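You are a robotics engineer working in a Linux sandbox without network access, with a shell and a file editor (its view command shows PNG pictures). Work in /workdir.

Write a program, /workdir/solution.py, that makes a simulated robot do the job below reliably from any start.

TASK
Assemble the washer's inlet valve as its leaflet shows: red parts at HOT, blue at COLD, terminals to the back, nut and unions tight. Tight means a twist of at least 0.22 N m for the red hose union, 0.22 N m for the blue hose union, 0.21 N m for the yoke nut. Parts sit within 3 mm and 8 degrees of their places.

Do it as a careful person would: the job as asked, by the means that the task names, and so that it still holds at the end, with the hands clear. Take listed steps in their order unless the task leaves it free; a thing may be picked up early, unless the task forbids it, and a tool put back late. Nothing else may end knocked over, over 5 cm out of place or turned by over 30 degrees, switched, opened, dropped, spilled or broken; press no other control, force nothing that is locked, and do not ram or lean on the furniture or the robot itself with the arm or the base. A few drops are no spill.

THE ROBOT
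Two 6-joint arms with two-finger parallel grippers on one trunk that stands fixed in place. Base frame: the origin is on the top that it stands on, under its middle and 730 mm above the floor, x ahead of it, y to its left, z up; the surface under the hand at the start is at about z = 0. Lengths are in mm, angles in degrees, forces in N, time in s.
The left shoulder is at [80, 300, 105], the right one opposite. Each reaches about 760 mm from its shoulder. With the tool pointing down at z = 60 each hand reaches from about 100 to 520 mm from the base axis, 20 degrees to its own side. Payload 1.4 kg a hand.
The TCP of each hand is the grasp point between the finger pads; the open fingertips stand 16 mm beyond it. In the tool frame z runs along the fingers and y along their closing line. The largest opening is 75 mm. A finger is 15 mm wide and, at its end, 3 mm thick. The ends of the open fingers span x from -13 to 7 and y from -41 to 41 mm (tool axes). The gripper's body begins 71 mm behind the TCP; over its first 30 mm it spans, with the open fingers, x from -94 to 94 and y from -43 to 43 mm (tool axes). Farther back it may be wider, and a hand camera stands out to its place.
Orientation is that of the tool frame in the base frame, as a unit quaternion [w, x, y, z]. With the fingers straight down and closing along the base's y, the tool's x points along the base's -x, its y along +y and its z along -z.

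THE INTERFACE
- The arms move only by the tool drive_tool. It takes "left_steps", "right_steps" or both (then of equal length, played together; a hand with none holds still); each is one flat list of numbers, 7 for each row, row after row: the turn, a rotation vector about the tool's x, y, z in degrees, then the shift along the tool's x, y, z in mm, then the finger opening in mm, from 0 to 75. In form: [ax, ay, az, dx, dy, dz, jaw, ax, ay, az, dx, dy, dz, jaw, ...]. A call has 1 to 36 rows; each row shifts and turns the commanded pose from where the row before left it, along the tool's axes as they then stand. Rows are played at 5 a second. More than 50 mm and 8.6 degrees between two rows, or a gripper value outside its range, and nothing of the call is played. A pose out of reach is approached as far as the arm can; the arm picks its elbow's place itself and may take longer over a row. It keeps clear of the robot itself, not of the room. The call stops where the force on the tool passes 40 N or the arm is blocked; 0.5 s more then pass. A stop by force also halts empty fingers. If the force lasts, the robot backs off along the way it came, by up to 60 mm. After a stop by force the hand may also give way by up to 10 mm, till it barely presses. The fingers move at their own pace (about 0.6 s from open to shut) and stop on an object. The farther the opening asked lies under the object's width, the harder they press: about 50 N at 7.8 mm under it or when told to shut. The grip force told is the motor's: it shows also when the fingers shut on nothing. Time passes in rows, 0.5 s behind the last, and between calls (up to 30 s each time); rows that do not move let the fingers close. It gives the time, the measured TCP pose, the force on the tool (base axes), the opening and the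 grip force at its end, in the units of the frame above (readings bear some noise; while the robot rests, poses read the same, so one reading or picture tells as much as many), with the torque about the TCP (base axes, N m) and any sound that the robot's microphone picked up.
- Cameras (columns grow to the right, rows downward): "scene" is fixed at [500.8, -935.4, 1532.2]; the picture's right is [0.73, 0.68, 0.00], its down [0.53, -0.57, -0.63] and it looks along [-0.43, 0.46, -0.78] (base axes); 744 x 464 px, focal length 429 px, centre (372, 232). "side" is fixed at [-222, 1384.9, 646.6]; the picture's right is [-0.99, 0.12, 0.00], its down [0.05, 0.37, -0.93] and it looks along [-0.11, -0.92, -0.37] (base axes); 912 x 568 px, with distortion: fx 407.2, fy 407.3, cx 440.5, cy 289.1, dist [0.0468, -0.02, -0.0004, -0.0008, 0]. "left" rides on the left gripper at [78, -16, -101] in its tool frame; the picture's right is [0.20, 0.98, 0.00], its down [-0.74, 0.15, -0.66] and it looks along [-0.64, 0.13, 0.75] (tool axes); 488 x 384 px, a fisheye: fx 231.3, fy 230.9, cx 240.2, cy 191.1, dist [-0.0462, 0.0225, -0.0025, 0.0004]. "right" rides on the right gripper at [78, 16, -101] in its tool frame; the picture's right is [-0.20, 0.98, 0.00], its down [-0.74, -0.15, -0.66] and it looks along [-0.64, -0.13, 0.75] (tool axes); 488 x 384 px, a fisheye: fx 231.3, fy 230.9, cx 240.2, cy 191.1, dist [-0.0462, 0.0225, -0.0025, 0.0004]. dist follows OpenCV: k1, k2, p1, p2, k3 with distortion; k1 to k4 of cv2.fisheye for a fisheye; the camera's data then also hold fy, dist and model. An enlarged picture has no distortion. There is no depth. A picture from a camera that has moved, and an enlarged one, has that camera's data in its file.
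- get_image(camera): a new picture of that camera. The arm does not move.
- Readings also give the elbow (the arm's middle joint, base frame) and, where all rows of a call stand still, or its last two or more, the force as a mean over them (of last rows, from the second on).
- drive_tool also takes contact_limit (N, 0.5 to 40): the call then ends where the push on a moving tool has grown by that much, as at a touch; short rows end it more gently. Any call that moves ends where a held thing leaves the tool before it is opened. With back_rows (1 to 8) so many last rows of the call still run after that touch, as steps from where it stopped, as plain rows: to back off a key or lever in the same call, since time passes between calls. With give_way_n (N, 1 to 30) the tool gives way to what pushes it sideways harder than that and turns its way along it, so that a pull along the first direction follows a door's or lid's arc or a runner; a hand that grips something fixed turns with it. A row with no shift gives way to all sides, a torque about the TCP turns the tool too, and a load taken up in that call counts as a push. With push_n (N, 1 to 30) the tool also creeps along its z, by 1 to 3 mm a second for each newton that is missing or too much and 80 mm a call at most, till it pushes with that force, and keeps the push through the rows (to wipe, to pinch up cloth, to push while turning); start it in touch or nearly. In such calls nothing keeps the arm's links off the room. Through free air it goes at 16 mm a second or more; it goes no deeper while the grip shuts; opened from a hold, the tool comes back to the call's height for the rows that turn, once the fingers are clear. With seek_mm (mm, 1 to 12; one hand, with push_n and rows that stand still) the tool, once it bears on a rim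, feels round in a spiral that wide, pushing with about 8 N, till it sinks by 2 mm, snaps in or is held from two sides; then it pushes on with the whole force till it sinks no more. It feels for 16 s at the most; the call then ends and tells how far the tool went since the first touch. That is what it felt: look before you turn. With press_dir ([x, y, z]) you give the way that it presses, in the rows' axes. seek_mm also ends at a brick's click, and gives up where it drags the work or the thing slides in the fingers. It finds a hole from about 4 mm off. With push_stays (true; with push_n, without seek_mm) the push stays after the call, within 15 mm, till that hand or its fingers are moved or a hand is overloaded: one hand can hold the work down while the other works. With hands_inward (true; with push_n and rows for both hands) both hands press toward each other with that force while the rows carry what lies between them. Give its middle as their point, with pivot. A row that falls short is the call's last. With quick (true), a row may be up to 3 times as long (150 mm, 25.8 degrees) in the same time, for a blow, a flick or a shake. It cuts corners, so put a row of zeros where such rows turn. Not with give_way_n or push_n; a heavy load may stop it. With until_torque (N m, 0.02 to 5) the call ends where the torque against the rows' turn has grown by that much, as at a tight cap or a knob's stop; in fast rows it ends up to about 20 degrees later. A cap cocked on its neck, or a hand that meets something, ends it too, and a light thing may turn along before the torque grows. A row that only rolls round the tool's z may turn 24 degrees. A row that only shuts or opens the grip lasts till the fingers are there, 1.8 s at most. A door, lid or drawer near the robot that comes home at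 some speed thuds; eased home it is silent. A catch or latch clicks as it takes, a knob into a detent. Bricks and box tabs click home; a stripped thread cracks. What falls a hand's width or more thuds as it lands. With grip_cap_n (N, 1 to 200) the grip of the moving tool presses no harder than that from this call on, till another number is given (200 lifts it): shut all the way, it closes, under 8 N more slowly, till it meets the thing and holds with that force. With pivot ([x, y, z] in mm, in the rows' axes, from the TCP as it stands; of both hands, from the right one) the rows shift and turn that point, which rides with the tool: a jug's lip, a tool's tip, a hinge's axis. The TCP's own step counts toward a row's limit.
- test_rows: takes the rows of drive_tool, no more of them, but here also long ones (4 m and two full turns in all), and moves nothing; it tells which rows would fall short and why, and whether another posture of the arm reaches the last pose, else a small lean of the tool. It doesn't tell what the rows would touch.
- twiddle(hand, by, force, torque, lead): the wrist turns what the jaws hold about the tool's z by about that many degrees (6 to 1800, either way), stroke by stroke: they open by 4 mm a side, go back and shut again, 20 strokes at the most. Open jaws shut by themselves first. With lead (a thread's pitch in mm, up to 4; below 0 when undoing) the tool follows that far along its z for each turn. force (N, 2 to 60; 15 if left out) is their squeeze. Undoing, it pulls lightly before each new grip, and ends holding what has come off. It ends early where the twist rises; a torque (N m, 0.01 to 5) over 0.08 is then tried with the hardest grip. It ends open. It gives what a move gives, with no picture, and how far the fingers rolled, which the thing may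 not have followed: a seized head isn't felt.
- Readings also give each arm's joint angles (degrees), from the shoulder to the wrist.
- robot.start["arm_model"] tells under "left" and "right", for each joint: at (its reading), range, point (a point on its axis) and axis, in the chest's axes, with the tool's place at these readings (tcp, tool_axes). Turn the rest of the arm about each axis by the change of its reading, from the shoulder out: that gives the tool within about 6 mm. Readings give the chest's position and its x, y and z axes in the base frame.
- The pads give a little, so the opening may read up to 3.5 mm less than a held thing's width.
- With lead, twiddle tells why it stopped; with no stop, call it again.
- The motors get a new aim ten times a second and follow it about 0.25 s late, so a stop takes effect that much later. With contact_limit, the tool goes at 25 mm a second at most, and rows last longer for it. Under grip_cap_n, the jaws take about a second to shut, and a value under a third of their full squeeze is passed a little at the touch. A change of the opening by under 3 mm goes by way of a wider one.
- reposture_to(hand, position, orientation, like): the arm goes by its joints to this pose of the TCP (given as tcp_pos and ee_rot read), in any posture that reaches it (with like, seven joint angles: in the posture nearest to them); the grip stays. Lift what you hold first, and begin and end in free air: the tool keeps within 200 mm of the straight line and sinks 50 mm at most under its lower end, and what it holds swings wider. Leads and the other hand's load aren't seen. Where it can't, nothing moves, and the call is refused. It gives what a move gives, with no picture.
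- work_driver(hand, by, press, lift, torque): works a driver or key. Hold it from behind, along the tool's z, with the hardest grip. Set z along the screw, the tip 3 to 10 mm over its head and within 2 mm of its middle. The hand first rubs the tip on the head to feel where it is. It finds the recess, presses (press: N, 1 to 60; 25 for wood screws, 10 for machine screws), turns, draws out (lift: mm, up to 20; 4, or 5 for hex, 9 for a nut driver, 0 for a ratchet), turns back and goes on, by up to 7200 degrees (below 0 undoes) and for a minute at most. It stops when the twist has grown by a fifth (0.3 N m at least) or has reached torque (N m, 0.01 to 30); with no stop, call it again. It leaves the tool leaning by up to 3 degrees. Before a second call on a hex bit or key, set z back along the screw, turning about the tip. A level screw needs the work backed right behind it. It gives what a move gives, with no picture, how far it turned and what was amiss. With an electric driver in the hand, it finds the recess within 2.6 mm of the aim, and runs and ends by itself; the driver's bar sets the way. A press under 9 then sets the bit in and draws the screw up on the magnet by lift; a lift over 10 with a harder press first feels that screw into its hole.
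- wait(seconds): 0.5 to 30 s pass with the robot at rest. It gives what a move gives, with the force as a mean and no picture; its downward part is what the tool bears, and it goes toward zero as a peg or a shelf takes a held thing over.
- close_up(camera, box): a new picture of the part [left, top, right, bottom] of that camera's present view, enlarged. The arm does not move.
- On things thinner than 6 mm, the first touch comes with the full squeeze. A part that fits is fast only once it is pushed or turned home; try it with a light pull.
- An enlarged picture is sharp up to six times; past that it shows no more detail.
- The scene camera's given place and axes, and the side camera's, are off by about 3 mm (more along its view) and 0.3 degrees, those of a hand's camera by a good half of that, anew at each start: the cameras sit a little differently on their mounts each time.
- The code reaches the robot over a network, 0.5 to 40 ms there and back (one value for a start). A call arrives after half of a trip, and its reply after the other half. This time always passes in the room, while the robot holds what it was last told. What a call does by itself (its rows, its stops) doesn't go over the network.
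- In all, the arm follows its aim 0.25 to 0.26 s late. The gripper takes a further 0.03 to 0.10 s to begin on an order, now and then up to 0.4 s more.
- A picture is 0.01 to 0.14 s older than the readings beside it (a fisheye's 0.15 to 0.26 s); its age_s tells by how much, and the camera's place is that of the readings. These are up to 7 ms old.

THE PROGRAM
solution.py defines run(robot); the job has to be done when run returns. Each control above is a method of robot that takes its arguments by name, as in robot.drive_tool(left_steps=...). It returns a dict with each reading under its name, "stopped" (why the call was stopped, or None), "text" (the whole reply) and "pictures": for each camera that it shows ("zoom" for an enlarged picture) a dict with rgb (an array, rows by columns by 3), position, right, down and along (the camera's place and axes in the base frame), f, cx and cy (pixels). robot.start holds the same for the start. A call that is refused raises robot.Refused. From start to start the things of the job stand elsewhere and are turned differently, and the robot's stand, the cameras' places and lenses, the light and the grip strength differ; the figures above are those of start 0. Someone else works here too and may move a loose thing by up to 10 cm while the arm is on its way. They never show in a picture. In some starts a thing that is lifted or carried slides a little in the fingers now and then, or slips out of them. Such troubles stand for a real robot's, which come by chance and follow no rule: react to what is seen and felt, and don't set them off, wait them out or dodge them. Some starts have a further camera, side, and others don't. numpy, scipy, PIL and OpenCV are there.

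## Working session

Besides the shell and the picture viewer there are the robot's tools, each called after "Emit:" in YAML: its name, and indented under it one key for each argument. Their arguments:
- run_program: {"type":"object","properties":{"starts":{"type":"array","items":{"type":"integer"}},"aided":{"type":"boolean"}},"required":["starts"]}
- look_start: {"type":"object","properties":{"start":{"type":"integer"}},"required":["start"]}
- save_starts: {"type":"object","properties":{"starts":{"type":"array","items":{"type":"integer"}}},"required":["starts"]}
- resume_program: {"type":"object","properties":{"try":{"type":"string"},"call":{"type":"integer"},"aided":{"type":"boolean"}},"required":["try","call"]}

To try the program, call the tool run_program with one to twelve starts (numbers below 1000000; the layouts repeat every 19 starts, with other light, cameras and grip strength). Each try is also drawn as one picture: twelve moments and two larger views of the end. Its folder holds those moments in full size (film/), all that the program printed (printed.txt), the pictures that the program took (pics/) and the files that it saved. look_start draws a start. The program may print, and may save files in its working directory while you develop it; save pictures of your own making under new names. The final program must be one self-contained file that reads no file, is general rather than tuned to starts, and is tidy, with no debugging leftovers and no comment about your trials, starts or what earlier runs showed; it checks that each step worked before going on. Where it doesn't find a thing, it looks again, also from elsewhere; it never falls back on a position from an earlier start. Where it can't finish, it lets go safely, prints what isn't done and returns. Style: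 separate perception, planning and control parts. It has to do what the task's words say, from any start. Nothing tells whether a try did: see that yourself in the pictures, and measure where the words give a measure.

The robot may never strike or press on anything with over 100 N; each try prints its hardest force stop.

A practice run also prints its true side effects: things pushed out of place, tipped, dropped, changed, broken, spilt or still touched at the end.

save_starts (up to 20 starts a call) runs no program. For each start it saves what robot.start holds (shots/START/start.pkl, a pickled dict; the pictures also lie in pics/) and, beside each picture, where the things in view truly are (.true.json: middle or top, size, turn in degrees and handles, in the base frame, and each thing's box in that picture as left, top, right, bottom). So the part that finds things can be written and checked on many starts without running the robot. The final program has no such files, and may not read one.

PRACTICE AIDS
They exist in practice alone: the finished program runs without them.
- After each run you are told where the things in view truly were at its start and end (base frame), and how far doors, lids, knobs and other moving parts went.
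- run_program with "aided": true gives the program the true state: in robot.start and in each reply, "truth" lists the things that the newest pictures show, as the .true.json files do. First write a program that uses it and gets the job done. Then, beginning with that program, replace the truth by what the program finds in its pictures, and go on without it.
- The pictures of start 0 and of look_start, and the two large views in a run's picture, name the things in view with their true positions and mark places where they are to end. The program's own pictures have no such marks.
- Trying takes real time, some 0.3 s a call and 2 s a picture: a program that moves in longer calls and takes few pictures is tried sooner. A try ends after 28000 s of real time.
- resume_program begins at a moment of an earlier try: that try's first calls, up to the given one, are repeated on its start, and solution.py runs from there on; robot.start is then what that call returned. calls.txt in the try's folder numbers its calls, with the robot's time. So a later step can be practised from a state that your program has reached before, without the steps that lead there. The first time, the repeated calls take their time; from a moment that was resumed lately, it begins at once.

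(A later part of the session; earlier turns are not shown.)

Emit:
run_program:
  starts: [2,4,12,16,17,14,5,13]
  aided: true

```text
start 2: the program ran to its end; ended at 496 s after 452 calls; force stops 0; side effects: none; picture: runs/051_start2/film.png
truly, at the start (base frame, mm): diaphragm middle [501.0, 227.0, 20.0], turned -56.0 degrees; plunger middle [441.0, 174.0, 26.0], turned 0.0 degrees; plunger guide middle [222.0, 223.0, 35.0], turned -136.0 degrees; red coil middle [185.0, 11.0, 17.0], turned -123.0 degrees; strainer middle [250.0, 349.0, 28.0], turned -170.0 degrees; hose washer middle [289.0, 210.0, 22.0], turned -90.0 degrees; diaphragm middle [377.0, -372.0, 20.0], turned -69.0 degrees; plunger middle [519.0, -195.0, 26.0], turned 110.0 degrees; plunger guide middle [294.0, -359.0, 35.0], turned -114.0 degrees; blue coil middle [469.0, 357.0, 29.0], turned -80.0 degrees; strainer middle [271.0, -122.0, 28.0], turned -62.0 degrees; hose washer middle [289.0, -170.0, 22.0], turned -90.0 degrees; coil yoke middle [279.0, 95.0, 22.0], turned -90.0 degrees; red hose union middle [235.0, -236.0, 35.0], turned -109.0 degrees; blue hose union middle [311.0, 264.0, 35.0], turned 127.0 degrees; yoke nut middle [204.0, -130.0, 13.0], turned 58.0 degrees
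truly, at the end (base frame, mm): diaphragm middle [449.0, 60.0, 48.0], turned 142.0 degrees; plunger middle [441.0, 174.0, 26.0], turned 0.0 degrees; plunger guide middle [222.0, 223.0, 35.0], turned -137.0 degrees; red coil middle [185.0, 11.0, 17.0], turned -123.0 degrees; strainer middle [386.0, 69.0, 78.0], turned -150.0 degrees; hose washer middle [289.0, 210.0, 22.0], turned -90.0 degrees; diaphragm middle [377.0, -372.0, 20.0], turned -69.0 degrees; plunger middle [519.0, -195.0, 26.0], turned 110.0 degrees; plunger guide middle [294.0, -359.0, 35.0], turned -114.0 degrees; blue coil middle [469.0, 357.0, 29.0], turned -80.0 degrees; strainer middle [271.0, -122.0, 28.0], turned -62.0 degrees; hose washer middle [289.0, -170.0, 22.0], turned -90.0 degrees; coil yoke middle [279.0, 95.0, 22.0], turned -90.0 degrees; red hose union middle [235.0, -236.0, 35.0], turned -109.0 degrees; blue hose union middle [311.0, 264.0, 35.0], turned 127.0 degrees; yoke nut middle [204.0, -130.0, 13.0], turned 58.0 degrees

start 4: the program ran to its end; ended at 473 s after 380 calls; force stops 0; side effects: none; picture: runs/051_start4/film.png
truly, at the start (base frame, mm): diaphragm middle [226.0, 158.0, 20.0], turned 113.0 degrees; plunger middle [299.0, 161.0, 26.0], turned -87.0 degrees; plunger guide middle [537.0, 300.0, 35.0], turned -112.0 degrees; red coil middle [189.0, -215.0, 17.0], turned -65.0 degrees; strainer middle [201.0, 39.0, 16.0], turned 8.0 degrees; hose washer middle [289.0, 110.0, 22.0], turned -90.0 degrees; diaphragm middle [535.0, -369.0, 20.0], turned -168.0 degrees; plunger middle [528.0, -205.0, 26.0], turned 36.0 degrees; plunger guide middle [300.0, -416.0, 35.0], turned -30.0 degrees; blue coil middle [439.0, 328.0, 29.0],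 turned 129.0 degrees; strainer middle [217.0, -101.0, 28.0], turned -53.0 degrees; hose washer middle [289.0, -270.0, 22.0], turned -90.0 degrees; coil yoke middle [279.0, -5.0, 22.0], turned -90.0 degrees; red hose union middle [364.0, -405.0, 35.0], turned -70.0 degrees; blue hose union middle [252.0, 229.0, 35.0], turned 88.0 degrees; yoke nut middle [313.0, -155.0, 21.0], turned -105.0 degrees
truly, at the end (base frame, mm): diaphragm middle [449.0, -41.0, 48.0], turned 94.0 degrees; plunger middle [299.0, 161.0, 26.0], turned -87.0 degrees; plunger guide middle [537.0, 300.0, 35.0], turned -112.0 degrees; red coil middle [189.0, -215.0, 17.0], turned -65.0 degrees; strainer middle [395.0, -33.0, 78.0], turned -52.0 degrees; hose washer middle [289.0, 110.0, 22.0], turned -90.0 degrees; diaphragm middle [535.0, -369.0, 20.0], turned -168.0 degrees; plunger middle [528.0, -205.0, 26.0], turned 36.0 degrees; plunger guide middle [300.0, -416.0, 35.0], turned -30.0 degrees; blue coil middle [439.0, 328.0, 29.0], turned 129.0 degrees; strainer middle [217.0, -101.0, 28.0], turned -53.0 degrees; hose washer middle [289.0, -270.0, 22.0], turned -90.0 degrees; coil yoke middle [279.0, -5.0, 22.0], turned -90.0 degrees; red hose union middle [364.0, -405.0, 35.0], turned -70.0 degrees; blue hose union middle [252.0, 229.0, 35.0], turned 88.0 degrees; yoke nut middle [313.0, -155.0, 21.0], turned -105.0 degrees

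start 12: the program ran to its end; ended at 671 s after 503 calls; force stops 0; side effects: none; picture: runs/051_start12/film.png
truly, at the start (base frame, mm): diaphragm middle [330.0, 328.0, 20.0], turned 116.0 degrees; plunger middle [367.0, 183.0, 26.0], turned 169.0 degrees; plunger guide middle [394.0, 364.0, 35.0], turned -109.0 degrees; red coil middle [468.0, -249.0, 29.0], turned -130.0 degrees; strainer middle [484.0, 332.0, 28.0], turned 120.0 degrees; hose washer middle [239.0, 210.0, 22.0], turned -90.0 degrees; diaphragm middle [354.0, -379.0, 20.0], turned 18.0 degrees; plunger middle [368.0, -327.0, 26.0], turned -175.0 degrees; plunger guide middle [229.0, -298.0, 35.0], turned -14.0 degrees; blue coil middle [316.0, 404.0, 29.0], turned 126.0 degrees; strainer middle [231.0, -34.0, 28.0], turned 167.0 degrees; hose washer middle [239.0, -170.0, 22.0], turned -90.0 degrees; coil yoke middle [229.0, 95.0, 22.0], turned -90.0 degrees; red hose union middle [201.0, -235.0, 35.0], turned 10.0 degrees; blue hose union middle [192.0, 356.0, 35.0], turned 28.0 degrees; yoke nut middle [169.0, -32.0, 21.0], turned -35.0 degrees
truly, at the end (base frame, mm): diaphragm middle [398.0, 60.0, 48.0], turned -64.0 degrees; plunger middle [380.0, 79.0, 53.0], turned -164.0 degrees; plunger guide middle [394.0, 364.0, 35.0], turned -109.0 degrees; red coil middle [468.0, -249.0, 29.0], turned -130.0 degrees; strainer middle [201.0, -76.0, 20.0], turned 35.0 degrees; hose washer middle [339.0, 65.0, 72.0], turned -33.0 degrees; diaphragm middle [354.0, -379.0, 20.0], turned 18.0 degrees; plunger middle [368.0, -327.0, 26.0], turned -174.0 degrees; plunger guide middle [229.0, -298.0, 35.0], turned -14.0 degrees; blue coil middle [316.0, 404.0, 29.0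], turned 126.0 degrees; strainer middle [339.0, 65.0, 64.0], turned 168.0 degrees; hose washer middle [239.0, -170.0, 22.0], turned -90.0 degrees; coil yoke middle [229.0, 95.0, 22.0], turned -90.0 degrees; red hose union middle [201.0, -235.0, 35.0], turned 10.0 degrees; blue hose union middle [192.0, 356.0, 35.0], turned 28.0 degrees; yoke nut middle [169.0, -32.0, 21.0], turned -35.0 degrees

start 16: the program ran to its end; ended at 479 s after 369 calls; force stops 0; side effects: none; picture: runs/051_start16/film.png
truly, at the start (base frame, mm): diaphragm middle [541.0, 274.0, 20.0], turned -13.0 degrees; plunger guide middle [355.0, 234.0, 35.0], turned -105.0 degrees; red coil middle [323.0, -331.0, 29.0], turned -102.0 degrees; strainer middle [364.0, 380.0, 28.0], turned -74.0 degrees; hose washer middle [289.0, 210.0, 22.0], turned -90.0 degrees; diaphragm middle [578.0, -312.0, 8.0], turned 34.0 degrees; plunger middle [539.0, -212.0, 26.0], turned -101.0 degrees; plunger guide middle [497.0, -182.0, 35.0], turned -92.0 degrees; blue coil middle [184.0, 152.0, 17.0], turned 169.0 degrees; strainer middle [332.0, -216.0, 28.0], turned 112.0 degrees; hose washer middle [289.0, -170.0, 22.0], turned -90.0 degrees; coil yoke middle [279.0, 95.0, 22.0], turned -90.0 degrees; red hose union middle [272.0, -220.0, 35.0], turned -168.0 degrees; blue hose union middle [248.0, 364.0, 35.0], turned 126.0 degrees; yoke nut middle [307.0, -60.0, 21.0], turned -54.0 degrees; valve body middle [422.0, 20.0, 60.0], turned -90.0 degrees
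truly, at the end (base frame, mm): diaphragm middle [449.0, 61.0, 48.0], turned 25.0 degrees; plunger middle [450.0, 61.0, 62.0], turned 90.0 degrees; plunger guide middle [355.0, 234.0, 35.0], turned -105.0 degrees; red coil middle [323.0, -331.0, 29.0], turned -102.0 degrees; strainer middle [389.0, 64.0, 64.0], turned -114.0 degrees; hose washer middle [389.0, 65.0, 72.0], turned -127.0 degrees; diaphragm middle [578.0, -312.0, 8.0], turned 34.0 degrees; plunger middle [539.0, -212.0, 26.0], turned -101.0 degrees; plunger guide middle [497.0, -182.0, 35.0], turned -92.0 degrees; blue coil middle [184.0, 152.0, 17.0], turned 169.0 degrees; strainer middle [332.0, -216.0, 28.0], turned 112.0 degrees; hose washer middle [289.0, -170.0, 22.0], turned -90.0 degrees; coil yoke middle [279.0, 95.0, 22.0], turned -90.0 degrees; red hose union middle [272.0, -220.0, 35.0], turned -168.0 degrees; blue hose union middle [248.0, 364.0, 35.0], turned 126.0 degrees; yoke nut middle [307.0, -60.0, 21.0], turned -54.0 degrees

start 17: the program ran to its end; ended at 535 s after 393 calls; force stops 0; side effects: none; picture: runs/051_start17/film.png
truly, at the start (base frame, mm): diaphragm middle [512.0, 168.0, 20.0], turned -108.0 degrees; plunger middle [530.0, 117.0, 26.0], turned -143.0 degrees; plunger guide middle [318.0, 216.0, 35.0], turned -21.0 degrees; red coil middle [350.0, -192.0, 29.0], turned -119.0 degrees; strainer middle [553.0, 236.0, 16.0], turned -90.0 degrees; hose washer middle [289.0, 160.0, 22.0], turned -90.0 degrees; diaphragm middle [333.0, -359.0, 20.0], turned -102.0 degrees; plunger middle [528.0, -387.0, 26.0], turned -16.0 degrees; plunger guide middle [227.0, -237.0, 35.0], turned 59.0 degrees; blue coil middle [198.0, -11.0,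 26.0], turned -59.0 degrees; strainer middle [429.0, -302.0, 28.0], turned 38.0 degrees; hose washer middle [289.0, -220.0, 22.0], turned -90.0 degrees; coil yoke middle [279.0, 45.0, 22.0], turned -90.0 degrees; red hose union middle [363.0, -280.0, 35.0], turned -127.0 degrees; blue hose union middle [231.0, 199.0, 35.0], turned 27.0 degrees; valve body middle [422.0, -30.0, 60.0], turned -90.0 degrees
truly, at the end (base frame, mm): diaphragm middle [450.0, 9.0, 48.0], turned 180.0 degrees; plunger middle [450.0, 9.0, 62.0], turned -152.0 degrees; plunger guide middle [318.0, 216.0, 35.0], turned -21.0 degrees; red coil middle [350.0, -192.0, 29.0], turned -119.0 degrees; strainer middle [389.0, 15.0, 64.0], turned -2.0 degrees; hose washer middle [390.0, 16.0, 72.0], turned 80.0 degrees; diaphragm middle [333.0, -359.0, 20.0], turned -102.0 degrees; plunger middle [528.0, -387.0, 26.0], turned -16.0 degrees; plunger guide middle [227.0, -237.0, 35.0], turned 58.0 degrees; blue coil middle [198.0, -11.0, 26.0], turned -59.0 degrees; strainer middle [429.0, -302.0, 28.0], turned 38.0 degrees; hose washer middle [289.0, -220.0, 22.0], turned -90.0 degrees; coil yoke middle [279.0, 45.0, 22.0], turned -90.0 degrees; red hose union middle [363.0, -280.0, 35.0], turned -127.0 degrees; blue hose union middle [231.0, 199.0, 35.0], turned 27.0 degrees; dryer ball middle [282.0, -661.0, 26.0], turned -176.0 degrees

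start 14: the program ran to its end; ended at 540 s after 557 calls; force stops 0; side effects: none; picture: runs/051_start14/film.png
truly, at the start (base frame, mm): diaphragm middle [236.0, 370.0, 20.0], turned -2.0 degrees; plunger middle [247.0, 284.0, 26.0], turned -22.0 degrees; plunger guide middle [565.0, 341.0, 23.0], turned -62.0 degrees; red coil middle [219.0, 11.0, 29.0], turned 85.0 degrees; strainer middle [473.0, 268.0, 28.0], turned 42.0 degrees; hose washer middle [289.0, 260.0, 22.0], turned -90.0 degrees; diaphragm middle [275.0, -27.0, 20.0], turned 94.0 degrees; plunger middle [402.0, -256.0, 26.0], turned 66.0 degrees; plunger guide middle [515.0, -214.0, 35.0], turned 77.0 degrees; blue coil middle [365.0, 407.0, 29.0], turned 54.0 degrees; strainer middle [498.0, -334.0, 28.0], turned 171.0 degrees; hose washer middle [289.0, -120.0, 22.0], turned -90.0 degrees; coil yoke middle [279.0, 145.0, 22.0], turned -90.0 degrees; red hose union middle [298.0, -175.0, 35.0], turned 39.0 degrees; blue hose union middle [193.0, 279.0, 28.0], turned -17.0 degrees; yoke nut middle [221.0, -74.0, 21.0], turned 85.0 degrees
truly, at the end (base frame, mm): diaphragm middle [448.0, 110.0, 48.0], turned -66.0 degrees; plunger middle [247.0, 284.0, 26.0], turned -22.0 degrees; plunger guide middle [565.0, 341.0, 23.0], turned -62.0 degrees; red coil middle [219.0, 11.0, 29.0], turned 85.0 degrees; strainer middle [388.0, 115.0, 64.0], turned 8.0 degrees; hose washer middle [379.0, 122.0, 71.0], turned -136.0 degrees; diaphragm middle [275.0, -27.0, 20.0], turned 94.0 degrees; plunger middle [402.0, -256.0, 26.0], turned 66.0 degrees; plunger guide middle [515.0, -214.0, 35.0], turned 77.0 degrees; blue coil middle [365.0, 407.0, 29.0], turned 54.0 degrees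; strainer middle [498.0, -334.0, 28.0], turned 171.0 degrees; hose washer middle [289.0, -120.0, 22.0], turned -90.0 degrees; coil yoke middle [279.0, 145.0, 22.0], turned -90.0 degrees; red hose union middle [298.0, -175.0, 35.0], turned 39.0 degrees; blue hose union middle [193.0, 278.0, 28.0], turned -17.0 degrees; yoke nut middle [221.0, -74.0, 21.0], turned 85.0 degrees

start 5: the program ran to its end; ended at 655 s after 583 calls; force stops 4, the hardest at 54 N; side effects: none; picture: runs/051_start5/film.png
truly, at the start (base frame, mm): diaphragm middle [172.0, 203.0, 20.0], turned 45.0 degrees; plunger middle [312.0, 455.0, 26.0], turned 177.0 degrees; plunger guide middle [295.0, 287.0, 35.0], turned -127.0 degrees; red coil middle [521.0, -253.0, 17.0], turned 119.0 degrees; strainer middle [481.0, 439.0, 28.0], turned -52.0 degrees; hose washer middle [239.0, 260.0, 22.0], turned -90.0 degrees; diaphragm middle [141.0, -66.0, 8.0], turned -53.0 degrees; plunger middle [409.0, -207.0, 26.0], turned -38.0 degrees; plunger guide middle [396.0, -265.0, 35.0], turned -112.0 degrees; blue coil middle [262.0, 408.0, 29.0], turned -84.0 degrees; strainer middle [173.0, 100.0, 28.0], turned -62.0 degrees; coil yoke middle [229.0, 145.0, 22.0], turned -90.0 degrees; red hose union middle [192.0, -209.0, 35.0], turned -175.0 degrees; blue hose union middle [341.0, 395.0, 35.0], turned -61.0 degrees; yoke nut middle [244.0, 30.0, 21.0], turned -151.0 degrees; valve body middle [372.0, 70.0, 60.0], turned -90.0 degrees
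truly, at the end (base frame, mm): diaphragm middle [257.0, -24.0, 62.0], turned 178.0 degrees; plunger middle [312.0, 455.0, 26.0], turned 177.0 degrees; plunger guide middle [295.0, 287.0, 35.0], turned -127.0 degrees; red coil middle [521.0, -253.0, 17.0], turned 119.0 degrees; strainer middle [216.0, -28.0, 69.0], turned -141.0 degrees; hose washer middle [239.0, 260.0, 22.0], turned -90.0 degrees; diaphragm middle [141.0, -66.0, 8.0], turned -53.0 degrees; plunger middle [409.0, -207.0, 26.0], turned -38.0 degrees; plunger guide middle [396.0, -265.0, 35.0], turned -112.0 degrees; blue coil middle [263.0, 408.0, 29.0], turned -84.0 degrees; strainer middle [198.0, -88.0, 66.0], turned -38.0 degrees; hose washer middle [237.0, -122.0, 22.0], turned -118.0 degrees; coil yoke middle [229.0, 145.0, 22.0], turned -90.0 degrees; red hose union middle [192.0, -209.0, 35.0], turned -175.0 degrees; blue hose union middle [341.0, 395.0, 35.0], turned -61.0 degrees; yoke nut middle [258.0, 30.0, 21.0], turned -157.0 degrees

start 13: the program ran to its end; ended at 431 s after 313 calls; force stops 0; side effects: none; picture: runs/051_start13/film.png
truly, at the start (base frame, mm): diaphragm middle [506.0, 321.0, 20.0], turned 96.0 degrees; plunger middle [245.0, -50.0, 26.0], turned 96.0 degrees; plunger guide middle [246.0, 267.0, 35.0], turned -129.0 degrees; red coil middle [568.0, -382.0, 23.0], turned 31.0 degrees; strainer middle [501.0, 220.0, 28.0], turned 111.0 degrees; hose washer middle [289.0, 110.0, 22.0], turned -90.0 degrees; diaphragm middle [387.0, -248.0, 20.0], turned 165.0 degrees; plunger middle [356.0, -339.0, 26.0], turned -52.0 degrees; plunger guide middle [300.0, -223.0, 35.0], turned 175.0 degrees; blue coil middle [390.0, 299.0,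 29.0], turned -52.0 degrees; strainer middle [459.0, -438.0, 28.0], turned 124.0 degrees; hose washer middle [289.0, -270.0, 22.0], turned -90.0 degrees; coil yoke middle [279.0, -5.0, 22.0], turned -90.0 degrees; red hose union middle [363.0, -443.0, 35.0], turned -112.0 degrees; blue hose union middle [220.0, 176.0, 35.0], turned -18.0 degrees; yoke nut middle [204.0, -234.0, 13.0], turned -91.0 degrees
truly, at the end (base frame, mm): diaphragm middle [449.0, -40.0, 48.0], turned 36.0 degrees; plunger middle [245.0, -50.0, 26.0], turned 96.0 degrees; plunger guide middle [246.0, 267.0, 35.0], turned -129.0 degrees; red coil middle [568.0, -382.0, 23.0], turned 31.0 degrees; strainer middle [383.0, -38.0, 78.0], turned 98.0 degrees; hose washer middle [289.0, 110.0, 22.0], turned -90.0 degrees; diaphragm middle [387.0, -248.0, 20.0], turned 165.0 degrees; plunger middle [356.0, -339.0, 26.0], turned -52.0 degrees; plunger guide middle [300.0, -223.0, 35.0], turned 175.0 degrees; blue coil middle [390.0, 299.0, 29.0], turned -52.0 degrees; strainer middle [459.0, -438.0, 28.0], turned 124.0 degrees; hose washer middle [289.0, -270.0, 22.0], turned -90.0 degrees; coil yoke middle [279.0, -5.0, 22.0], turned -90.0 degrees; red hose union middle [363.0, -443.0, 35.0], turned -112.0 degrees; blue hose union middle [220.0, 176.0, 35.0], turned -18.0 degrees; yoke nut middle [204.0, -234.0, 13.0], turned -91.0 degrees
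```

```bash
cd /workdir; for s in 2 4 13 14 12 16 17; do echo "=== $s"; grep -E "PLANTED|TRUE|fit find_again [^v]|^[a-z=]|plan |stopped: [^t]|recognise.*\('|fit confirm [^v]" runs/051_start$s/out.txt | sed -n '/PLANTED/,$p' | grep -v "dropped on purpose" | awk '/fit find_again/{if($0!~/\] 0\.[4-9]/) next} {print}' | cut -c1-140 | head -26; done
```

```text
=== 2
   PLANTED DROP diaphragm at HOT [ 0.1   3.36 21.71] call 123 t 173.2 real 295 cpu 65 pics 75 MB 285
    TRUE [('diaphragm', [449.0, 59.0, 51.0], 19), ('diaphragm', [377.0, -372.0, 20.0], 0)]
    fit find_again diaphragm [76, 75] 0.77 [ 0.08  1.67  4.28 18.81 -0.7  -1.26]
== diaphragm at HOT call 132 t 183.0 real 303 cpu 66 pics 77 MB 285
   plan left final at [449.  69.  45.] tilt 19 lean 35 stroke 0.0 [-33.  33.  74.  56.   7.  41.] [-26.  24.  90.  39.  26.  41.]
    fit confirm diaphragm [78, 77] 0.71 [ 0.03  0.03  0.07  0.35 -0.37  0.25]
   plan left final at [449.  69.  45.] tilt 19 lean 35 stroke 0.0 [-33.  32.  75.  55.   7.  41.] [-26.  24.  91.  38.  26.  41.]
    TRUE [('diaphragm', [449.0, 60.0, 48.0], 142.0, 0, [40.0, 56.0])]
== strainer at HOT call 159 t 207.7 real 335 cpu 69 pics 87 MB 285
   plan left final at [244. 353.  13.] tilt 0 lean 10 stroke 0.0 [ 17. -16. 135.  51.  -5. -30.] [-36.  28.  77.  63.  -1.  -8.]
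    recognise 87 [244. 353.  29.] ('strainer', array([242.1, 354.2,  13.1]), 0, 0.6) 0.2s
   plan left final at [242. 354.  13.] tilt 0 lean 10 stroke 0.0 [ 17. -16. 135.  51.  -6. -30.] [-36.  29.  76.  64.  -1.  -8.]
   PLANTED DROP strainer at HOT [ 4.03 -3.83 38.37] call 173 t 229.4 real 352 cpu 70 pics 90 MB 285
    TRUE [('strainer', [386.0, 69.0, 78.0], 85), ('strainer', [271.0, -122.0, 28.0], 0)]
    recognise 325 [398.  89.  56.] ('strainer', array([415.6,  64.1,  57.8]), 91, 0.41) 0.6s
end call 452 t 490.8 real 907 cpu 243 pics 327 MB 291
=== 4
   PLANTED DROP diaphragm at HOT [ 0.15 -3.33 20.33] call 149 t 215.1 real 317 cpu 63 pics 90 MB 381
    TRUE [('diaphragm', [449.0, -41.0, 48.0], 0), ('diaphragm', [535.0, -369.0, 20.0], 0)]
    fit find_again diaphragm [91, 90] 0.56 [-0.71 -0.01  0.6   2.01  2.27 -0.19]
    fit find_again diaphragm [91, 90] 0.56 [-0.71 -0.01  0.6   2.01  2.27 -0.19]
    fit find_again diaphragm [91, 90] 0.56 [-0.69  0.   -6.89  2.05  2.19 -0.7 ]
    fit find_again diaphragm [91, 90] 0.56 [ -0.5    0.1   -3.13 -18.47  15.12   0.45]
    fit find_again diaphragm [91, 90] 0.56 [ -0.81  -0.02  -3.15 -22.48  -2.52   0.54]
    fit find_again diaphragm [91, 90] 0.56 [ -0.9   -0.02  -3.17   6.73 -21.54  -1.56]
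    fit find_again diaphragm [91, 90] 0.56 [ -0.85  -0.08  -3.15  22.46 -11.1   -1.63]
    fit find_again diaphragm [91, 90] 0.56 [-0.71 -0.05 -3.14 26.35  7.15 -1.3 ]
    fit find_again diaphragm [91, 90] 0.56 [-0.73 -0.06 -3.15 15.49 23.26  0.11]
    fit find_again diaphragm [91, 90] 0.56 [-0.7  -0.02 -3.14 -3.21 26.66  0.65]
== diaphragm at HOT call 159 t 224.5 real 333 cpu 70 pics 92 MB 381
    TRUE [('diaphragm', [449.0, -41.0, 48.0], 94.0, 0, [40.0, 56.0])]
== strainer at HOT call 159 t 224.5 real 333 cpu 70 pics 92 MB 381
   plan right final at [204.  24.   7.] tilt 0 lean 10 stroke 0.0 [69. 19. 97. 48. -4. -3.] [40. 31. 72. 63. -3. -3.]
    recognise 92 [204.  24.  23.] ('strainer', array([197.3,  29.1,   3.4]), 0, 0.62) 0.2s
   plan right final at [197.  29.   3.] tilt 0 lean 10 stroke 0.0 [ 71.  20.  99.  46.  -5. -16.] [40. 30. 73. 61. -3. -3.]
    recognise 93 [197.  29.  19.] ('strainer', array([198.3,  29.7,   2. ]), 1, 0.61) 0.2s
   PLANTED DROP strainer at HOT [ 2.55 -0.49 38.42] call 174 t 252.4 real 353 cpu 72 pics 96 MB 381
    TRUE [('strainer', [395.0, -33.0, 78.0], 54), ('strainer', [217.0, -101.0, 28.0], 0)]
    recognise 201 [ 218. -112.   22.] ('strainer', array([ 209.3, -112.4,   10.2]), 0, 0.54) 1.0s
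    recognise 224 [387. -51.  56.] ('strainer', array([393.3, -54.5,  78.9]), 178, 0.34) 0.8s
end call 380 t 471.4 real 802 cpu 201 pics 268 MB 381
=== 13
   PLANTED DROP diaphragm at HOT [ 3.38  2.4  23.61] call 120 t 177.4 real 292 cpu 61 pics 71 MB 286
    TRUE [('diaphragm', [448.0, -41.0, 51.0], 16), ('diaphragm', [387.0, -248.0, 20.0], 0)]
    fit find_again diaphragm [72, 71] 0.75 [  0.81   0.86   3.87  11.96 -10.6   -1.02]
== diaphragm at HOT call 129 t 189.1 real 300 cpu 62 pics 73 MB 286
   plan right final at [451. -35.  44.] tilt 16 lean 10 stroke 0.0 [ 42.  34.  76.  57.   8. -79.] [  42.   40.   67.   71.    9. -110.]
    fit confirm diaphragm [74, 73] 0.8 [ 0.04  0.16  0.15  0.12 -0.32 -0.77]
   plan right final at [451. -35.  45.] tilt 16 lean 10 stroke 0.0 [ 42.  34.  76.  57.   8. -78.] [  42.   40.   67.   72.    9. -110.]
    TRUE [('diaphragm', [449.0, -40.0, 48.0], 36.0, 0, [40.0, 56.0])]
== strainer at HOT call 158 t 221.1 real 339 cpu 66 pics 83 MB 286
   plan left final at [502. 223.  13.] tilt 0 lean 20 stroke 0.0 [-9. 31. 83. 46.  3.  3.] [-44.  36.  67.  57.   2.  -1.]
    recognise 83 [502. 223.  28.] ('strainer', array([505. , 225.9,  13.6]), 0, 0.65) 0.2s
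   plan left final at [505. 226.  14.] tilt 0 lean 20 stroke 0.0 [-9. 33. 80. 49.  3.  4.] [-45.  36.  67.  58.   2.  -0.]
   PLANTED DROP strainer at HOT [ 7.56  3.59 41.19] call 175 t 249.7 real 365 cpu 71 pics 87 MB 286
    TRUE [('strainer', [383.0, -38.0, 78.0], 68), ('strainer', [459.0, -438.0, 28.0], 0)]
    recognise 103 [389. -54.  56.] ('strainer', array([414.1, -35.6,  57.9]), 85, 0.31) 1.1s
    recognise 148 [372.   1.  56.] ('strainer', array([367.6, -12.2,  57.1]), 102, 0.36) 1.4s
end call 313 t 428.7 real 680 cpu 143 pics 183 MB 295
=== 14
   PLANTED DROP diaphragm at HOT [ 2.9   7.93 22.08] call 130 t 192.2 real 308 cpu 66 pics 78 MB 287
    TRUE [('diaphragm', [452.0, 117.0, 56.0], 0), ('diaphragm', [275.0, -27.0, 20.0], 0)]
    fit find_again diaphragm [79, 78] 0.75 [ 3.22  7.5   8.35 -0.46  0.35  0.76]
== diaphragm at HOT call 139 t 200.3 real 316 cpu 67 pics 80 MB 287
   plan left final at [450. 125.  49.] tilt 1 lean 10 stroke 0.0 [-25.  36.  67.  66.   1.   4.] [-28.  36.  69.  69.   9.  62.]
    fit confirm diaphragm [81, 80] 0.83 [-0.14 -0.06  0.01  0.43  0.14 -0.82]
   plan left final at [450. 125.  49.] tilt 0 lean 10 stroke 0.0 [ -16.   29.   81.   66.   10. -106.] [-16.  34.  75.  69.  10. -91.]
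    fit confirm diaphragm [83, 82] 0.82 [-0.07 -0.11  0.15 -0.36 -0.45  3.03]
    TRUE [('diaphragm', [448.0, 110.0, 48.0], -66.0, 0, [40.0, 56.0])]
== strainer at HOT call 170 t 231.7 real 355 cpu 71 pics 92 MB 287
   plan left final at [467. 277.  13.] tilt 0 lean 15 stroke 0.0 [-5. 27. 87. 50. -1. -2.] [-30.  18.  92.  54.  -0.   1.]
    recognise 92 [467. 277.  29.] ('strainer', array([467.5, 276.6,  13.7]), 0, 0.66) 0.6s
   plan left final at [468. 277.  14.] tilt 0 lean 10 stroke 0.0 [-5. 32. 80. 57. -1. -2.] [-30.  23.  85.  61.  -0.   1.]
   PLANTED DROP strainer at HOT [ 1.85  2.16 39.42] call 183 t 250.2 real 373 cpu 72 pics 95 MB 287
    TRUE [('strainer', [394.0, 119.0, 78.0], 48), ('strainer', [498.0, -334.0, 28.0], 0)]
    fit find_again strainer [98, 97] 0.6 [ -4.45  -3.78  14.01 -12.51  23.42  -6.84]
== strainer at HOT call 194 t 257.0 real 439 cpu 92 pics 99 MB 287
   plan left final at [383. 117.  69.] tilt 50 lean 40 stroke 0.0 [-15.  23.  86.  62.  21. -35.] [-37.   0. 119.  26. -23. -30.]
    fit confirm strainer [100, 99] 0.69 [-0.01  0.07  0.15  1.28  1.13  1.81]
   plan left final at [382. 117.  69.] tilt 50 lean 40 stroke 0.0 [-15.  24.  86.  63.  19. -37.] [-38.   1. 119.  26. -24. -30.]
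    TRUE [('strainer', [388.0, 115.0, 64.0], 8.0, 0, [48.0, 79.0])]
== washer at HOT call 221 t 303.7 real 484 cpu 97 pics 109 MB 287
   plan left final at [284. 264.  20.] tilt 0 lean 10 stroke 0.0 [ -8.  -7. 130.  49.  -8. -51.] [-30.  22.  85.  61.  -0.   1.]
    recognise 109 [284. 264.  22.] ('hose washer', array([283.3, 264.2,  20.7]), 0, 0.9) 0.6s
   plan left final at [283. 264.  21.] tilt 0 lean 10 stroke 0.0 [ -8.  -7. 130.  49.  -8. -51.] [-30.  23.  85.  61.  -0.   1.]
   PLANTED DROP washer at HOT [-4.14  2.26 27.02] call 234 t 323.1 real 501 cpu 98 pics 112 MB 287
=== 12
   PLANTED DROP diaphragm at HOT [-3.9   1.99 25.35] call 135 t 182.9 real 318 cpu 71 pics 85 MB 537
    TRUE [('diaphragm', [399.0, 60.0, 53.0], 29), ('diaphragm', [354.0, -379.0, 20.0], 0)]
    fit find_again diaphragm [86, 85] 0.77 [-2.42  3.34  5.95 21.16 19.87 -2.49]
== diaphragm at HOT call 144 t 190.7 real 326 cpu 72 pics 87 MB 537
   plan right final at [387.  64.  46.] tilt 29 lean 20 stroke 0.0 [ 36.  42.  65.  52. -35. -10.] [ 46.  45.  54.  64. -14. -42.]
    fit confirm diaphragm [88, 87] 0.62 [-0.16 -0.52  0.23  0.91 -1.12  3.19]
   plan right final at [387.  64.  47.] tilt 29 lean 25 stroke 0.0 [ 35.  37.  74.  43. -37. -11.] [ 45.  40.  63.  57. -18. -42.]
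    TRUE [('diaphragm', [398.0, 60.0, 48.0], -64.0, 0, [40.0, 56.0])]
== strainer at HOT call 177 t 226.1 real 374 cpu 77 pics 97 MB 537
   plan left final at [474. 334.  12.] tilt 0 lean 10 stroke 0.0 [  5.  34.  77.  57.  -2. -10.] [-41.  19.  91.  58.   1.   3.]
    recognise 97 [474. 334.  28.] ('strainer', array([474.7, 333. ,  12.8]), 0, 0.67) 0.5s
   plan left final at [475. 333.  13.] tilt 0 lean 10 stroke 0.0 [  5.  34.  77.  57.  -2. -10.] [-41.  19.  91.  58.   1.   2.]
   PLANTED DROP strainer at HOT [-0.44 -6.52 36.53] call 193 t 253.6 real 415 cpu 84 pics 101 MB 537
    TRUE [('strainer', [395.0, 224.0, 20.0], 90), ('strainer', [231.0, -34.0, 28.0], 0)]
    recognise 138 [360. 110.  22.] ('strainer', array([367. , 113.8,  52.2]), 174, 0.34) 2.5s
    recognise 144 [374. 226.  22.] ('strainer', array([400.3, 237.8,  20.4]), 92, 0.6) 1.4s
== strainer at HOT call 261 t 334.3 real 601 cpu 135 pics 150 MB 537
   plan left staging at [400. 238.  20.] tilt 92 lean 90 stroke 0 [ -9.  22. 100.  54.   1. -16.] [-68.  35.  79.  61.   2. -15.]
    recognise 150 [385. 236.  20.] ('strainer', array([398.1, 239.2,  22.4]), 91, 0.59) 0.3s
   plan left staging at [398. 239.  22.] tilt 91 lean 85 stroke 0 [ -9.  17. 105.  50.  -0. -17.] [-68.  30.  85.  55.   1. -16.]
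   plan left final at [205. -82.  21.] tilt 91 lean 45 stroke 0.0 [-75.   1. 136.  -4. -13. -18.] [-15.  17. 113.  48.  46. -91.]
    recognise 154 [196. -69.  20.] ('strainer', array([198.9, -86.9,  21.5]), 91, 0.64) 0.6s
   plan left staging at [199. -87.  22.] tilt 91 lean 91 stroke 0 [-70.  37.  75.  65.   0. -11.] [-69.  37.  76.  64.   0. -10.]
   plan right staging at [199. -87.  22.] tilt 91 lean 91 stroke 0 [ 52.   0. 126.  52.  -0.  97.] [ 51.   2. 124.  52.  -0.  97.]
    recognise 155 [190. -74.  21.] ('strainer', array([200.3, -86.9,  22.6]), 90, 0.56) 0.3s
   plan left final at [200. -87.  23.] tilt 90 lean 45 stroke 0.0 [-68.  -0. 139.  -9.   2. -23.] [-15.  17. 113.  48.  46. -91.]
=== 16
   PLANTED DROP diaphragm at HOT [-4.44  3.12 22.3 ] call 162 t 216.9 real 341 cpu 75 pics 100 MB 288
    TRUE [('diaphragm', [449.0, 60.0, 54.0], 38), ('diaphragm', [578.0, -312.0, 8.0], 0)]
    fit find_again diaphragm [101, 100] 0.57 [-4.62  2.3   4.06 -1.01 20.14  7.98]
    fit find_again diaphragm [101, 100] 0.58 [-4.68  2.24  4.08 11.18 11.13 -2.62]
== diaphragm at HOT call 171 t 223.7 real 370 cpu 84 pics 102 MB 288
   plan left staging at [443.  67.  48.] tilt 39 lean 50 stroke 0 [-30.  43.  58.  68.   4.  -3.] [-54.  22.  97.  57.  -8. -86.]
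    fit confirm diaphragm [103, 102] 0.59 [ 0.16  0.08 -0.24 -0.4  -0.75  0.88]
   plan left staging at [443.  67.  48.] tilt 39 lean 50 stroke 0 [-31.  41.  61.  66.   3.  -4.] [-54.  22.  97.  57.  -9. -87.]
   plan left final at [265. -11.  20.] tilt 0 lean 10 stroke 0.0 [-56.  23.  93.  52.   3.   1.] [-31.  44.  57.  69.  -1. -17.]
    recognise 105 [265. -11.  27.] ('diaphragm', array([259.5, -14.4,  12.9]), 0, 0.87) 0.2s
   plan left final at [260. -14.  13.] tilt 0 lean 10 stroke 0.0 [-57.  24.  94.  52.   3.   0.] [-31.  44.  57.  70.  -1. -17.]
    TRUE [('diaphragm', [449.0, 59.0, 48.0], 32.0, 0, [40.0, 56.0]), ('valve body', [422.0, 20.0, 60.0], -90.0, 0, [12.0, 109.0])]
== strainer at HOT call 221 t 297.4 real 456 cpu 93 pics 114 MB 288
   plan left final at [360. 386.  12.] tilt 0 lean 10 stroke 0.0 [ 16.  11. 110.  48.   2.  -2.] [-35.  29.  77.  64.   1.  -7.]
    recognise 114 [360. 386.  28.] ('strainer', array([358.4, 387.6,  12.6]), 0, 0.68) 0.2s
   plan left final at [358. 388.  13.] tilt 0 lean 10 stroke 0.0 [ 16.  11. 110.  49.   2.  -2.] [-35.  29.  76.  64.   1.  -7.]
    recognise 115 [358. 388.  28.] ('strainer', array([361.4, 386.7,  13.4]), 0, 0.67) 0.3s
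   PLANTED DROP strainer at HOT [-0.16  2.07 38.77] call 238 t 320.1 real 477 cpu 95 pics 118 MB 288
    TRUE [('strainer', [389.0, 64.0, 64.0], 0), ('strainer', [332.0, -216.0, 28.0], 0)]
    fit find_again strainer [119, 118] 0.53 [ 0.27 -1.39 -0.05 -1.37  0.58 -0.57]
    fit find_again strainer [119, 118] 0.53 [ 0.27 -1.39 -0.05 -1.37  0.58 -0.57]
    fit find_again strainer [119, 118] 0.44 [  3.52   1.33  -6.44 -12.74  10.74  -2.25]
    fit find_again strainer [119, 118] 0.51 [ -0.55  -0.39  -6.18 -24.65   1.73  -0.31]
    fit find_again strainer [119, 118] 0.51 [ -0.14  -0.78  -6.01 -17.69 -16.72   0.75]
== strainer at HOT call 247 t 326.7 real 504 cpu 104 pics 120 MB 288
    TRUE [('strainer', [389.0, 64.0, 64.0], -114.0, 0, [48.0, 79.0])]
=== 17
   PLANTED DROP diaphragm at HOT [ 4.81 -2.6  24.52] call 129 t 190.7 real 320 cpu 74 pics 79 MB 287
    TRUE [('diaphragm', [449.0, 10.0, 53.0], 35), ('diaphragm', [333.0, -359.0, 20.0], 0)]
    fit find_again diaphragm [80, 79] 0.8 [  4.01  -2.72   7.14 -18.99 -28.63   0.31]
== diaphragm at HOT call 138 t 199.5 real 329 cpu 75 pics 81 MB 287
   plan left final at [442.  15.  48.] tilt 34 lean 15 stroke 0.0 [-35.  34.  73.  48.   5. -16.] [ -28.   40.   67.   64.   15. -100.]
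    fit confirm diaphragm [82, 81] 0.77 [ 0.11  0.12  0.01  0.46 -0.5   0.56]
   plan left final at [442.  15.  48.] tilt 35 lean 15 stroke 0.0 [-35.  34.  73.  48.   5. -17.] [ -28.   40.   67.   65.   15. -100.]
    TRUE [('diaphragm', [449.0, 10.0, 48.0], 179.0, 0, [40.0, 56.0])]
== strainer at HOT call 167 t 228.3 real 370 cpu 78 pics 91 MB 287
   plan left final at [537. 251.  -0.] tilt 0 lean 15 stroke 0.0 [-7. 44. 62. 54.  6. 27.] [-43.  28.  77.  54.   1.   5.]
    recognise 91 [537. 251.  15.] ('strainer', array([533.4, 250.4,   6.9]), 0, 0.59) 1.1s
   plan left final at [533. 250.   7.] tilt 0 lean 20 stroke 0.0 [-7. 38. 72. 46.  8. 27.] [-43.  24.  84.  47.   1.   5.]
   PLANTED DROP strainer at HOT [-2.39 -7.4  42.19] call 186 t 254.7 real 393 cpu 80 pics 95 MB 287
    TRUE [('strainer', [397.0, 95.0, 25.0], 61), ('strainer', [429.0, -302.0, 28.0], 0)]
    recognise 119 [381. 100.  22.] ('strainer', array([387.2, 115.3,  17.5]), 61, 0.42) 0.7s
    recognise 123 [378.  96.  22.] ('strainer', array([387.8, 116.4,  16.3]), 58, 0.32) 2.3s
    recognise 126 [391. 101.  22.] ('strainer', array([387. ,  96.2,  14.8]), 19, 0.38) 2.6s
    recognise 128 [389. 103.  22.] ('strainer', array([381.7,  98.8,  14.6]), 19, 0.45) 0.8s
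== strainer at HOT call 238 t 320.3 real 536 cpu 122 pics 130 MB 305
   plan left final at [382.  99.  15.] tilt 19 lean 20 stroke 0.0 [-40.  30.  83.  58.  -2.  40.] [-43.  24.  84.  47.   1.   5.]
    recognise 130 [382.  94.  29.] ('strainer', array([384.7, 115.7,  18.2]), 63, 0.61) 1.7s
   plan left final at [385. 116.  18.] tilt 63 lean 45 stroke 0.0 [ -35.   33.   80.   73.  -15. -107.] [-64.  35.  87.  58. -45.  87.]
   plan right final at [385. 116.  18.] tilt 63 lean 35 stroke 0.0 [ 49.  36.  78.  38.  -9. -29.] [  61.   28.   92.   50.   33. -104.]
    recognise 132 [382. 102.  25.] ('strainer', array([386.4, 112.5,  19.2]), 60, 0.53) 1.2s
   plan right final at [386. 112.  19.] tilt 60 lean 35 stroke 0.0 [ 49.  38.  74.  42.  -7. -28.] [  61.   28.   92.   50.   33. -104.]
    TRUE [('strainer', [389.0, 15.0, 64.0], -1.0, 0, [48.0, 79.0])]
```

```bash
cd /workdir; sed -n '/PLANTED/,$p' runs/051_start5/out.txt | awk '/fit find_again/{if($0!~/\] 0\.[4-9]/) next} /recognise.*None/{next} {print}' | cut -c1-175 | grep -n "" | sed -n '1,400p' | grep -E "PLANTED|TRUE|stopped: [^t]|^[0-9]+:[a-z=]|plan |MOVED|shut" | head -50
```

```text
1:   PLANTED DROP diaphragm at HOT [-2.59  3.43 19.89] call 132 t 174.2 real 274 cpu 56 pics 79 MB 528
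2:    TRUE [('diaphragm', [399.0, 110.0, 52.0], 25), ('diaphragm', [141.0, -66.0, 8.0], 0)]
3:diaphragm at HOT: dropped on purpose
7:== diaphragm at HOT call 141 t 182.1 real 281 cpu 57 pics 81 MB 528
8:   plan right final at [402. 112.  46.] tilt 25 lean 30 stroke 0.0 [ 40.  42.  68.  40. -31.  -2.] [ 47.  48.  51.  59. -20. -39.]
12:   plan right final at [402. 111.  46.] tilt 25 lean 30 stroke 0.0 [ 40.  41.  68.  40. -31.  -2.] [ 46.  48.  51.  59. -20. -39.]
15:     shut F [-2.5 -1.3 -0.1] M [ 0.03 -0.09 -0.01] w 15.4 ff 26.3
35:    TRUE [('diaphragm', [399.0, 111.0, 48.0], 148.0, 0, [40.0, 56.0]), ('valve body', [372.0, 70.0, 60.0], -90.0, 0, [12.0, 109.0])]
36:== strainer at HOT call 170 t 214.7 real 323 cpu 63 pics 91 MB 528
37:   plan left final at [487. 441.  13.] tilt 0 lean 15 stroke 0.0 [18. 37. 72. 57.  0.  3.] [-33.  11. 101.  54.  -0.  -2.]
39:   plan left final at [487. 442.  13.] tilt 0 lean 15 stroke 0.0 [18. 38. 72. 58.  1.  3.] [-33.  11. 102.  54.  -0.  -3.]
47:     shut F [ 1.3 -0.1  0.5] M [-0.01  0.01  0.03] w 15.4 ff 26.4
49:   PLANTED DROP strainer at HOT [-3.89  0.02 37.57] call 191 t 243.6 real 347 cpu 65 pics 95 MB 528
50:    TRUE [('strainer', [370.0, 305.0, 20.0], 90), ('strainer', [173.0, 100.0, 28.0], 0)]
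51:strainer at HOT: dropped on purpose
57:== strainer at HOT call 202 t 250.1 real 384 cpu 83 pics 99 MB 528
58:   plan left staging at [341. 112.  40.] tilt 9 lean 15 stroke 0 [-32.  15.  98.  60.  13.  58.] [-65.  24.  92.  50.  -0.  -4.]
62:   plan left staging at [339. 111.  39.] tilt 6 lean 13 stroke 0 [-32.  14.  99.  60.  13.  58.] [-65.  24.  92.  50.  -1.  -4.]
66:     shut F [-3.2  0.8  0.2] M [-0.08 -0.31 -0.02] w 25.1 ff 26.6
67:      [217] stopped: stopped in row 17 (left hand): the force on the tool passed its limit at 47 N (the readings are from after the
68:strainer at HOT: stopped in row 17 (left hand): the force on the tool passed its limit at 47 N (the readings are from after the stop); the commanded pose is now the measured o
69:      [219] stopped: stopped in row 5 (left hand): the force on the tool passed its limit at 41 N (the readings are from after the 
70:strainer at HOT: stopped in row 5 (left hand): the force on the tool passed its limit at 41 N (the readings are from after the stop); the commanded pose is now the measured on
79:== strainer at HOT call 313 t 379.9 real 653 cpu 139 pics 181 MB 528
80:   plan left staging at [390. 331.  22.] tilt 91 lean 50 stroke 0.0 [  6. -15. 148.   7.   1.   5.] [-78.  37.  85.  70. -33.  69.]
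82:   plan left staging at [389. 332.  23.] tilt 91 lean 50 stroke 0.0 [  5. -14. 147.   9.   1.   5.] [-78.  37.  85.  70. -33.  69.]
85:     shut F [-1.7 -0.3  0. ] M [ 0.02 -0.03  0.06] w 15.3 ff 25.9
90:   plan left final at [272. -36.  63.] tilt 0 lean 20 stroke 0.0 [-57.  18.  90.  54.   4.   8.] [-33.   6. 108.  48.  -0.  -3.]
92:   plan left final at [291. -60.  16.] tilt 40 lean 20 stroke 0.0 [-59.  23.  95.  44.  -2.   6.] [-15.  13. 105.  63.  21. -90.]
93:   plan left final at [291. -60.  16.] tilt 40 lean 20 stroke 0.0 [-59.  23.  95.  44.  -2.   6.] [-15.  13. 105.  63.  21. -90.]
94:strainer at HOT: it is not where it was
107:== strainer at HOT call 403 t 465.0 real 817 cpu 187 pics 248 MB 528
108:   plan left final at [177.  98.  12.] tilt 0 lean 5 stroke 0.0 [-44.  -7. 130.  58.   6. -88.] [-23.  13. 101.  67.   6. -98.]
110:   plan left final at [177.  99.  12.] tilt 0 lean 5 stroke 0.0 [-44.  -7. 130.  58.   6. -88.] [-23.  13. 101.  67.   6. -98.]
113:     shut F [-0.9 -0.5  0.6] M [ 0.02 -0.02  0.  ] w 15.2 ff 25.9
116:strainer at HOT: the valve is not where it was
117:      [420] stopped: stopped in row 13 (left hand): the force on the tool passed its limit at 50 N (the readings are from after the
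118:strainer at HOT: stopped in row 13 (left hand): the force on the tool passed its limit at 50 N (the readings are from after the stop); the commanded pose is now the measured o
119:      [422] stopped: stopped in row 6 (left hand): the force on the tool passed its limit at 54 N (the readings are from after the 
120:strainer at HOT: stopped in row 6 (left hand): the force on the tool passed its limit at 54 N (the readings are from after the stop); the commanded pose is now the measured on
166:end call 583 t 649.5 real 1072 cpu 262 pics 378 MB 587
```

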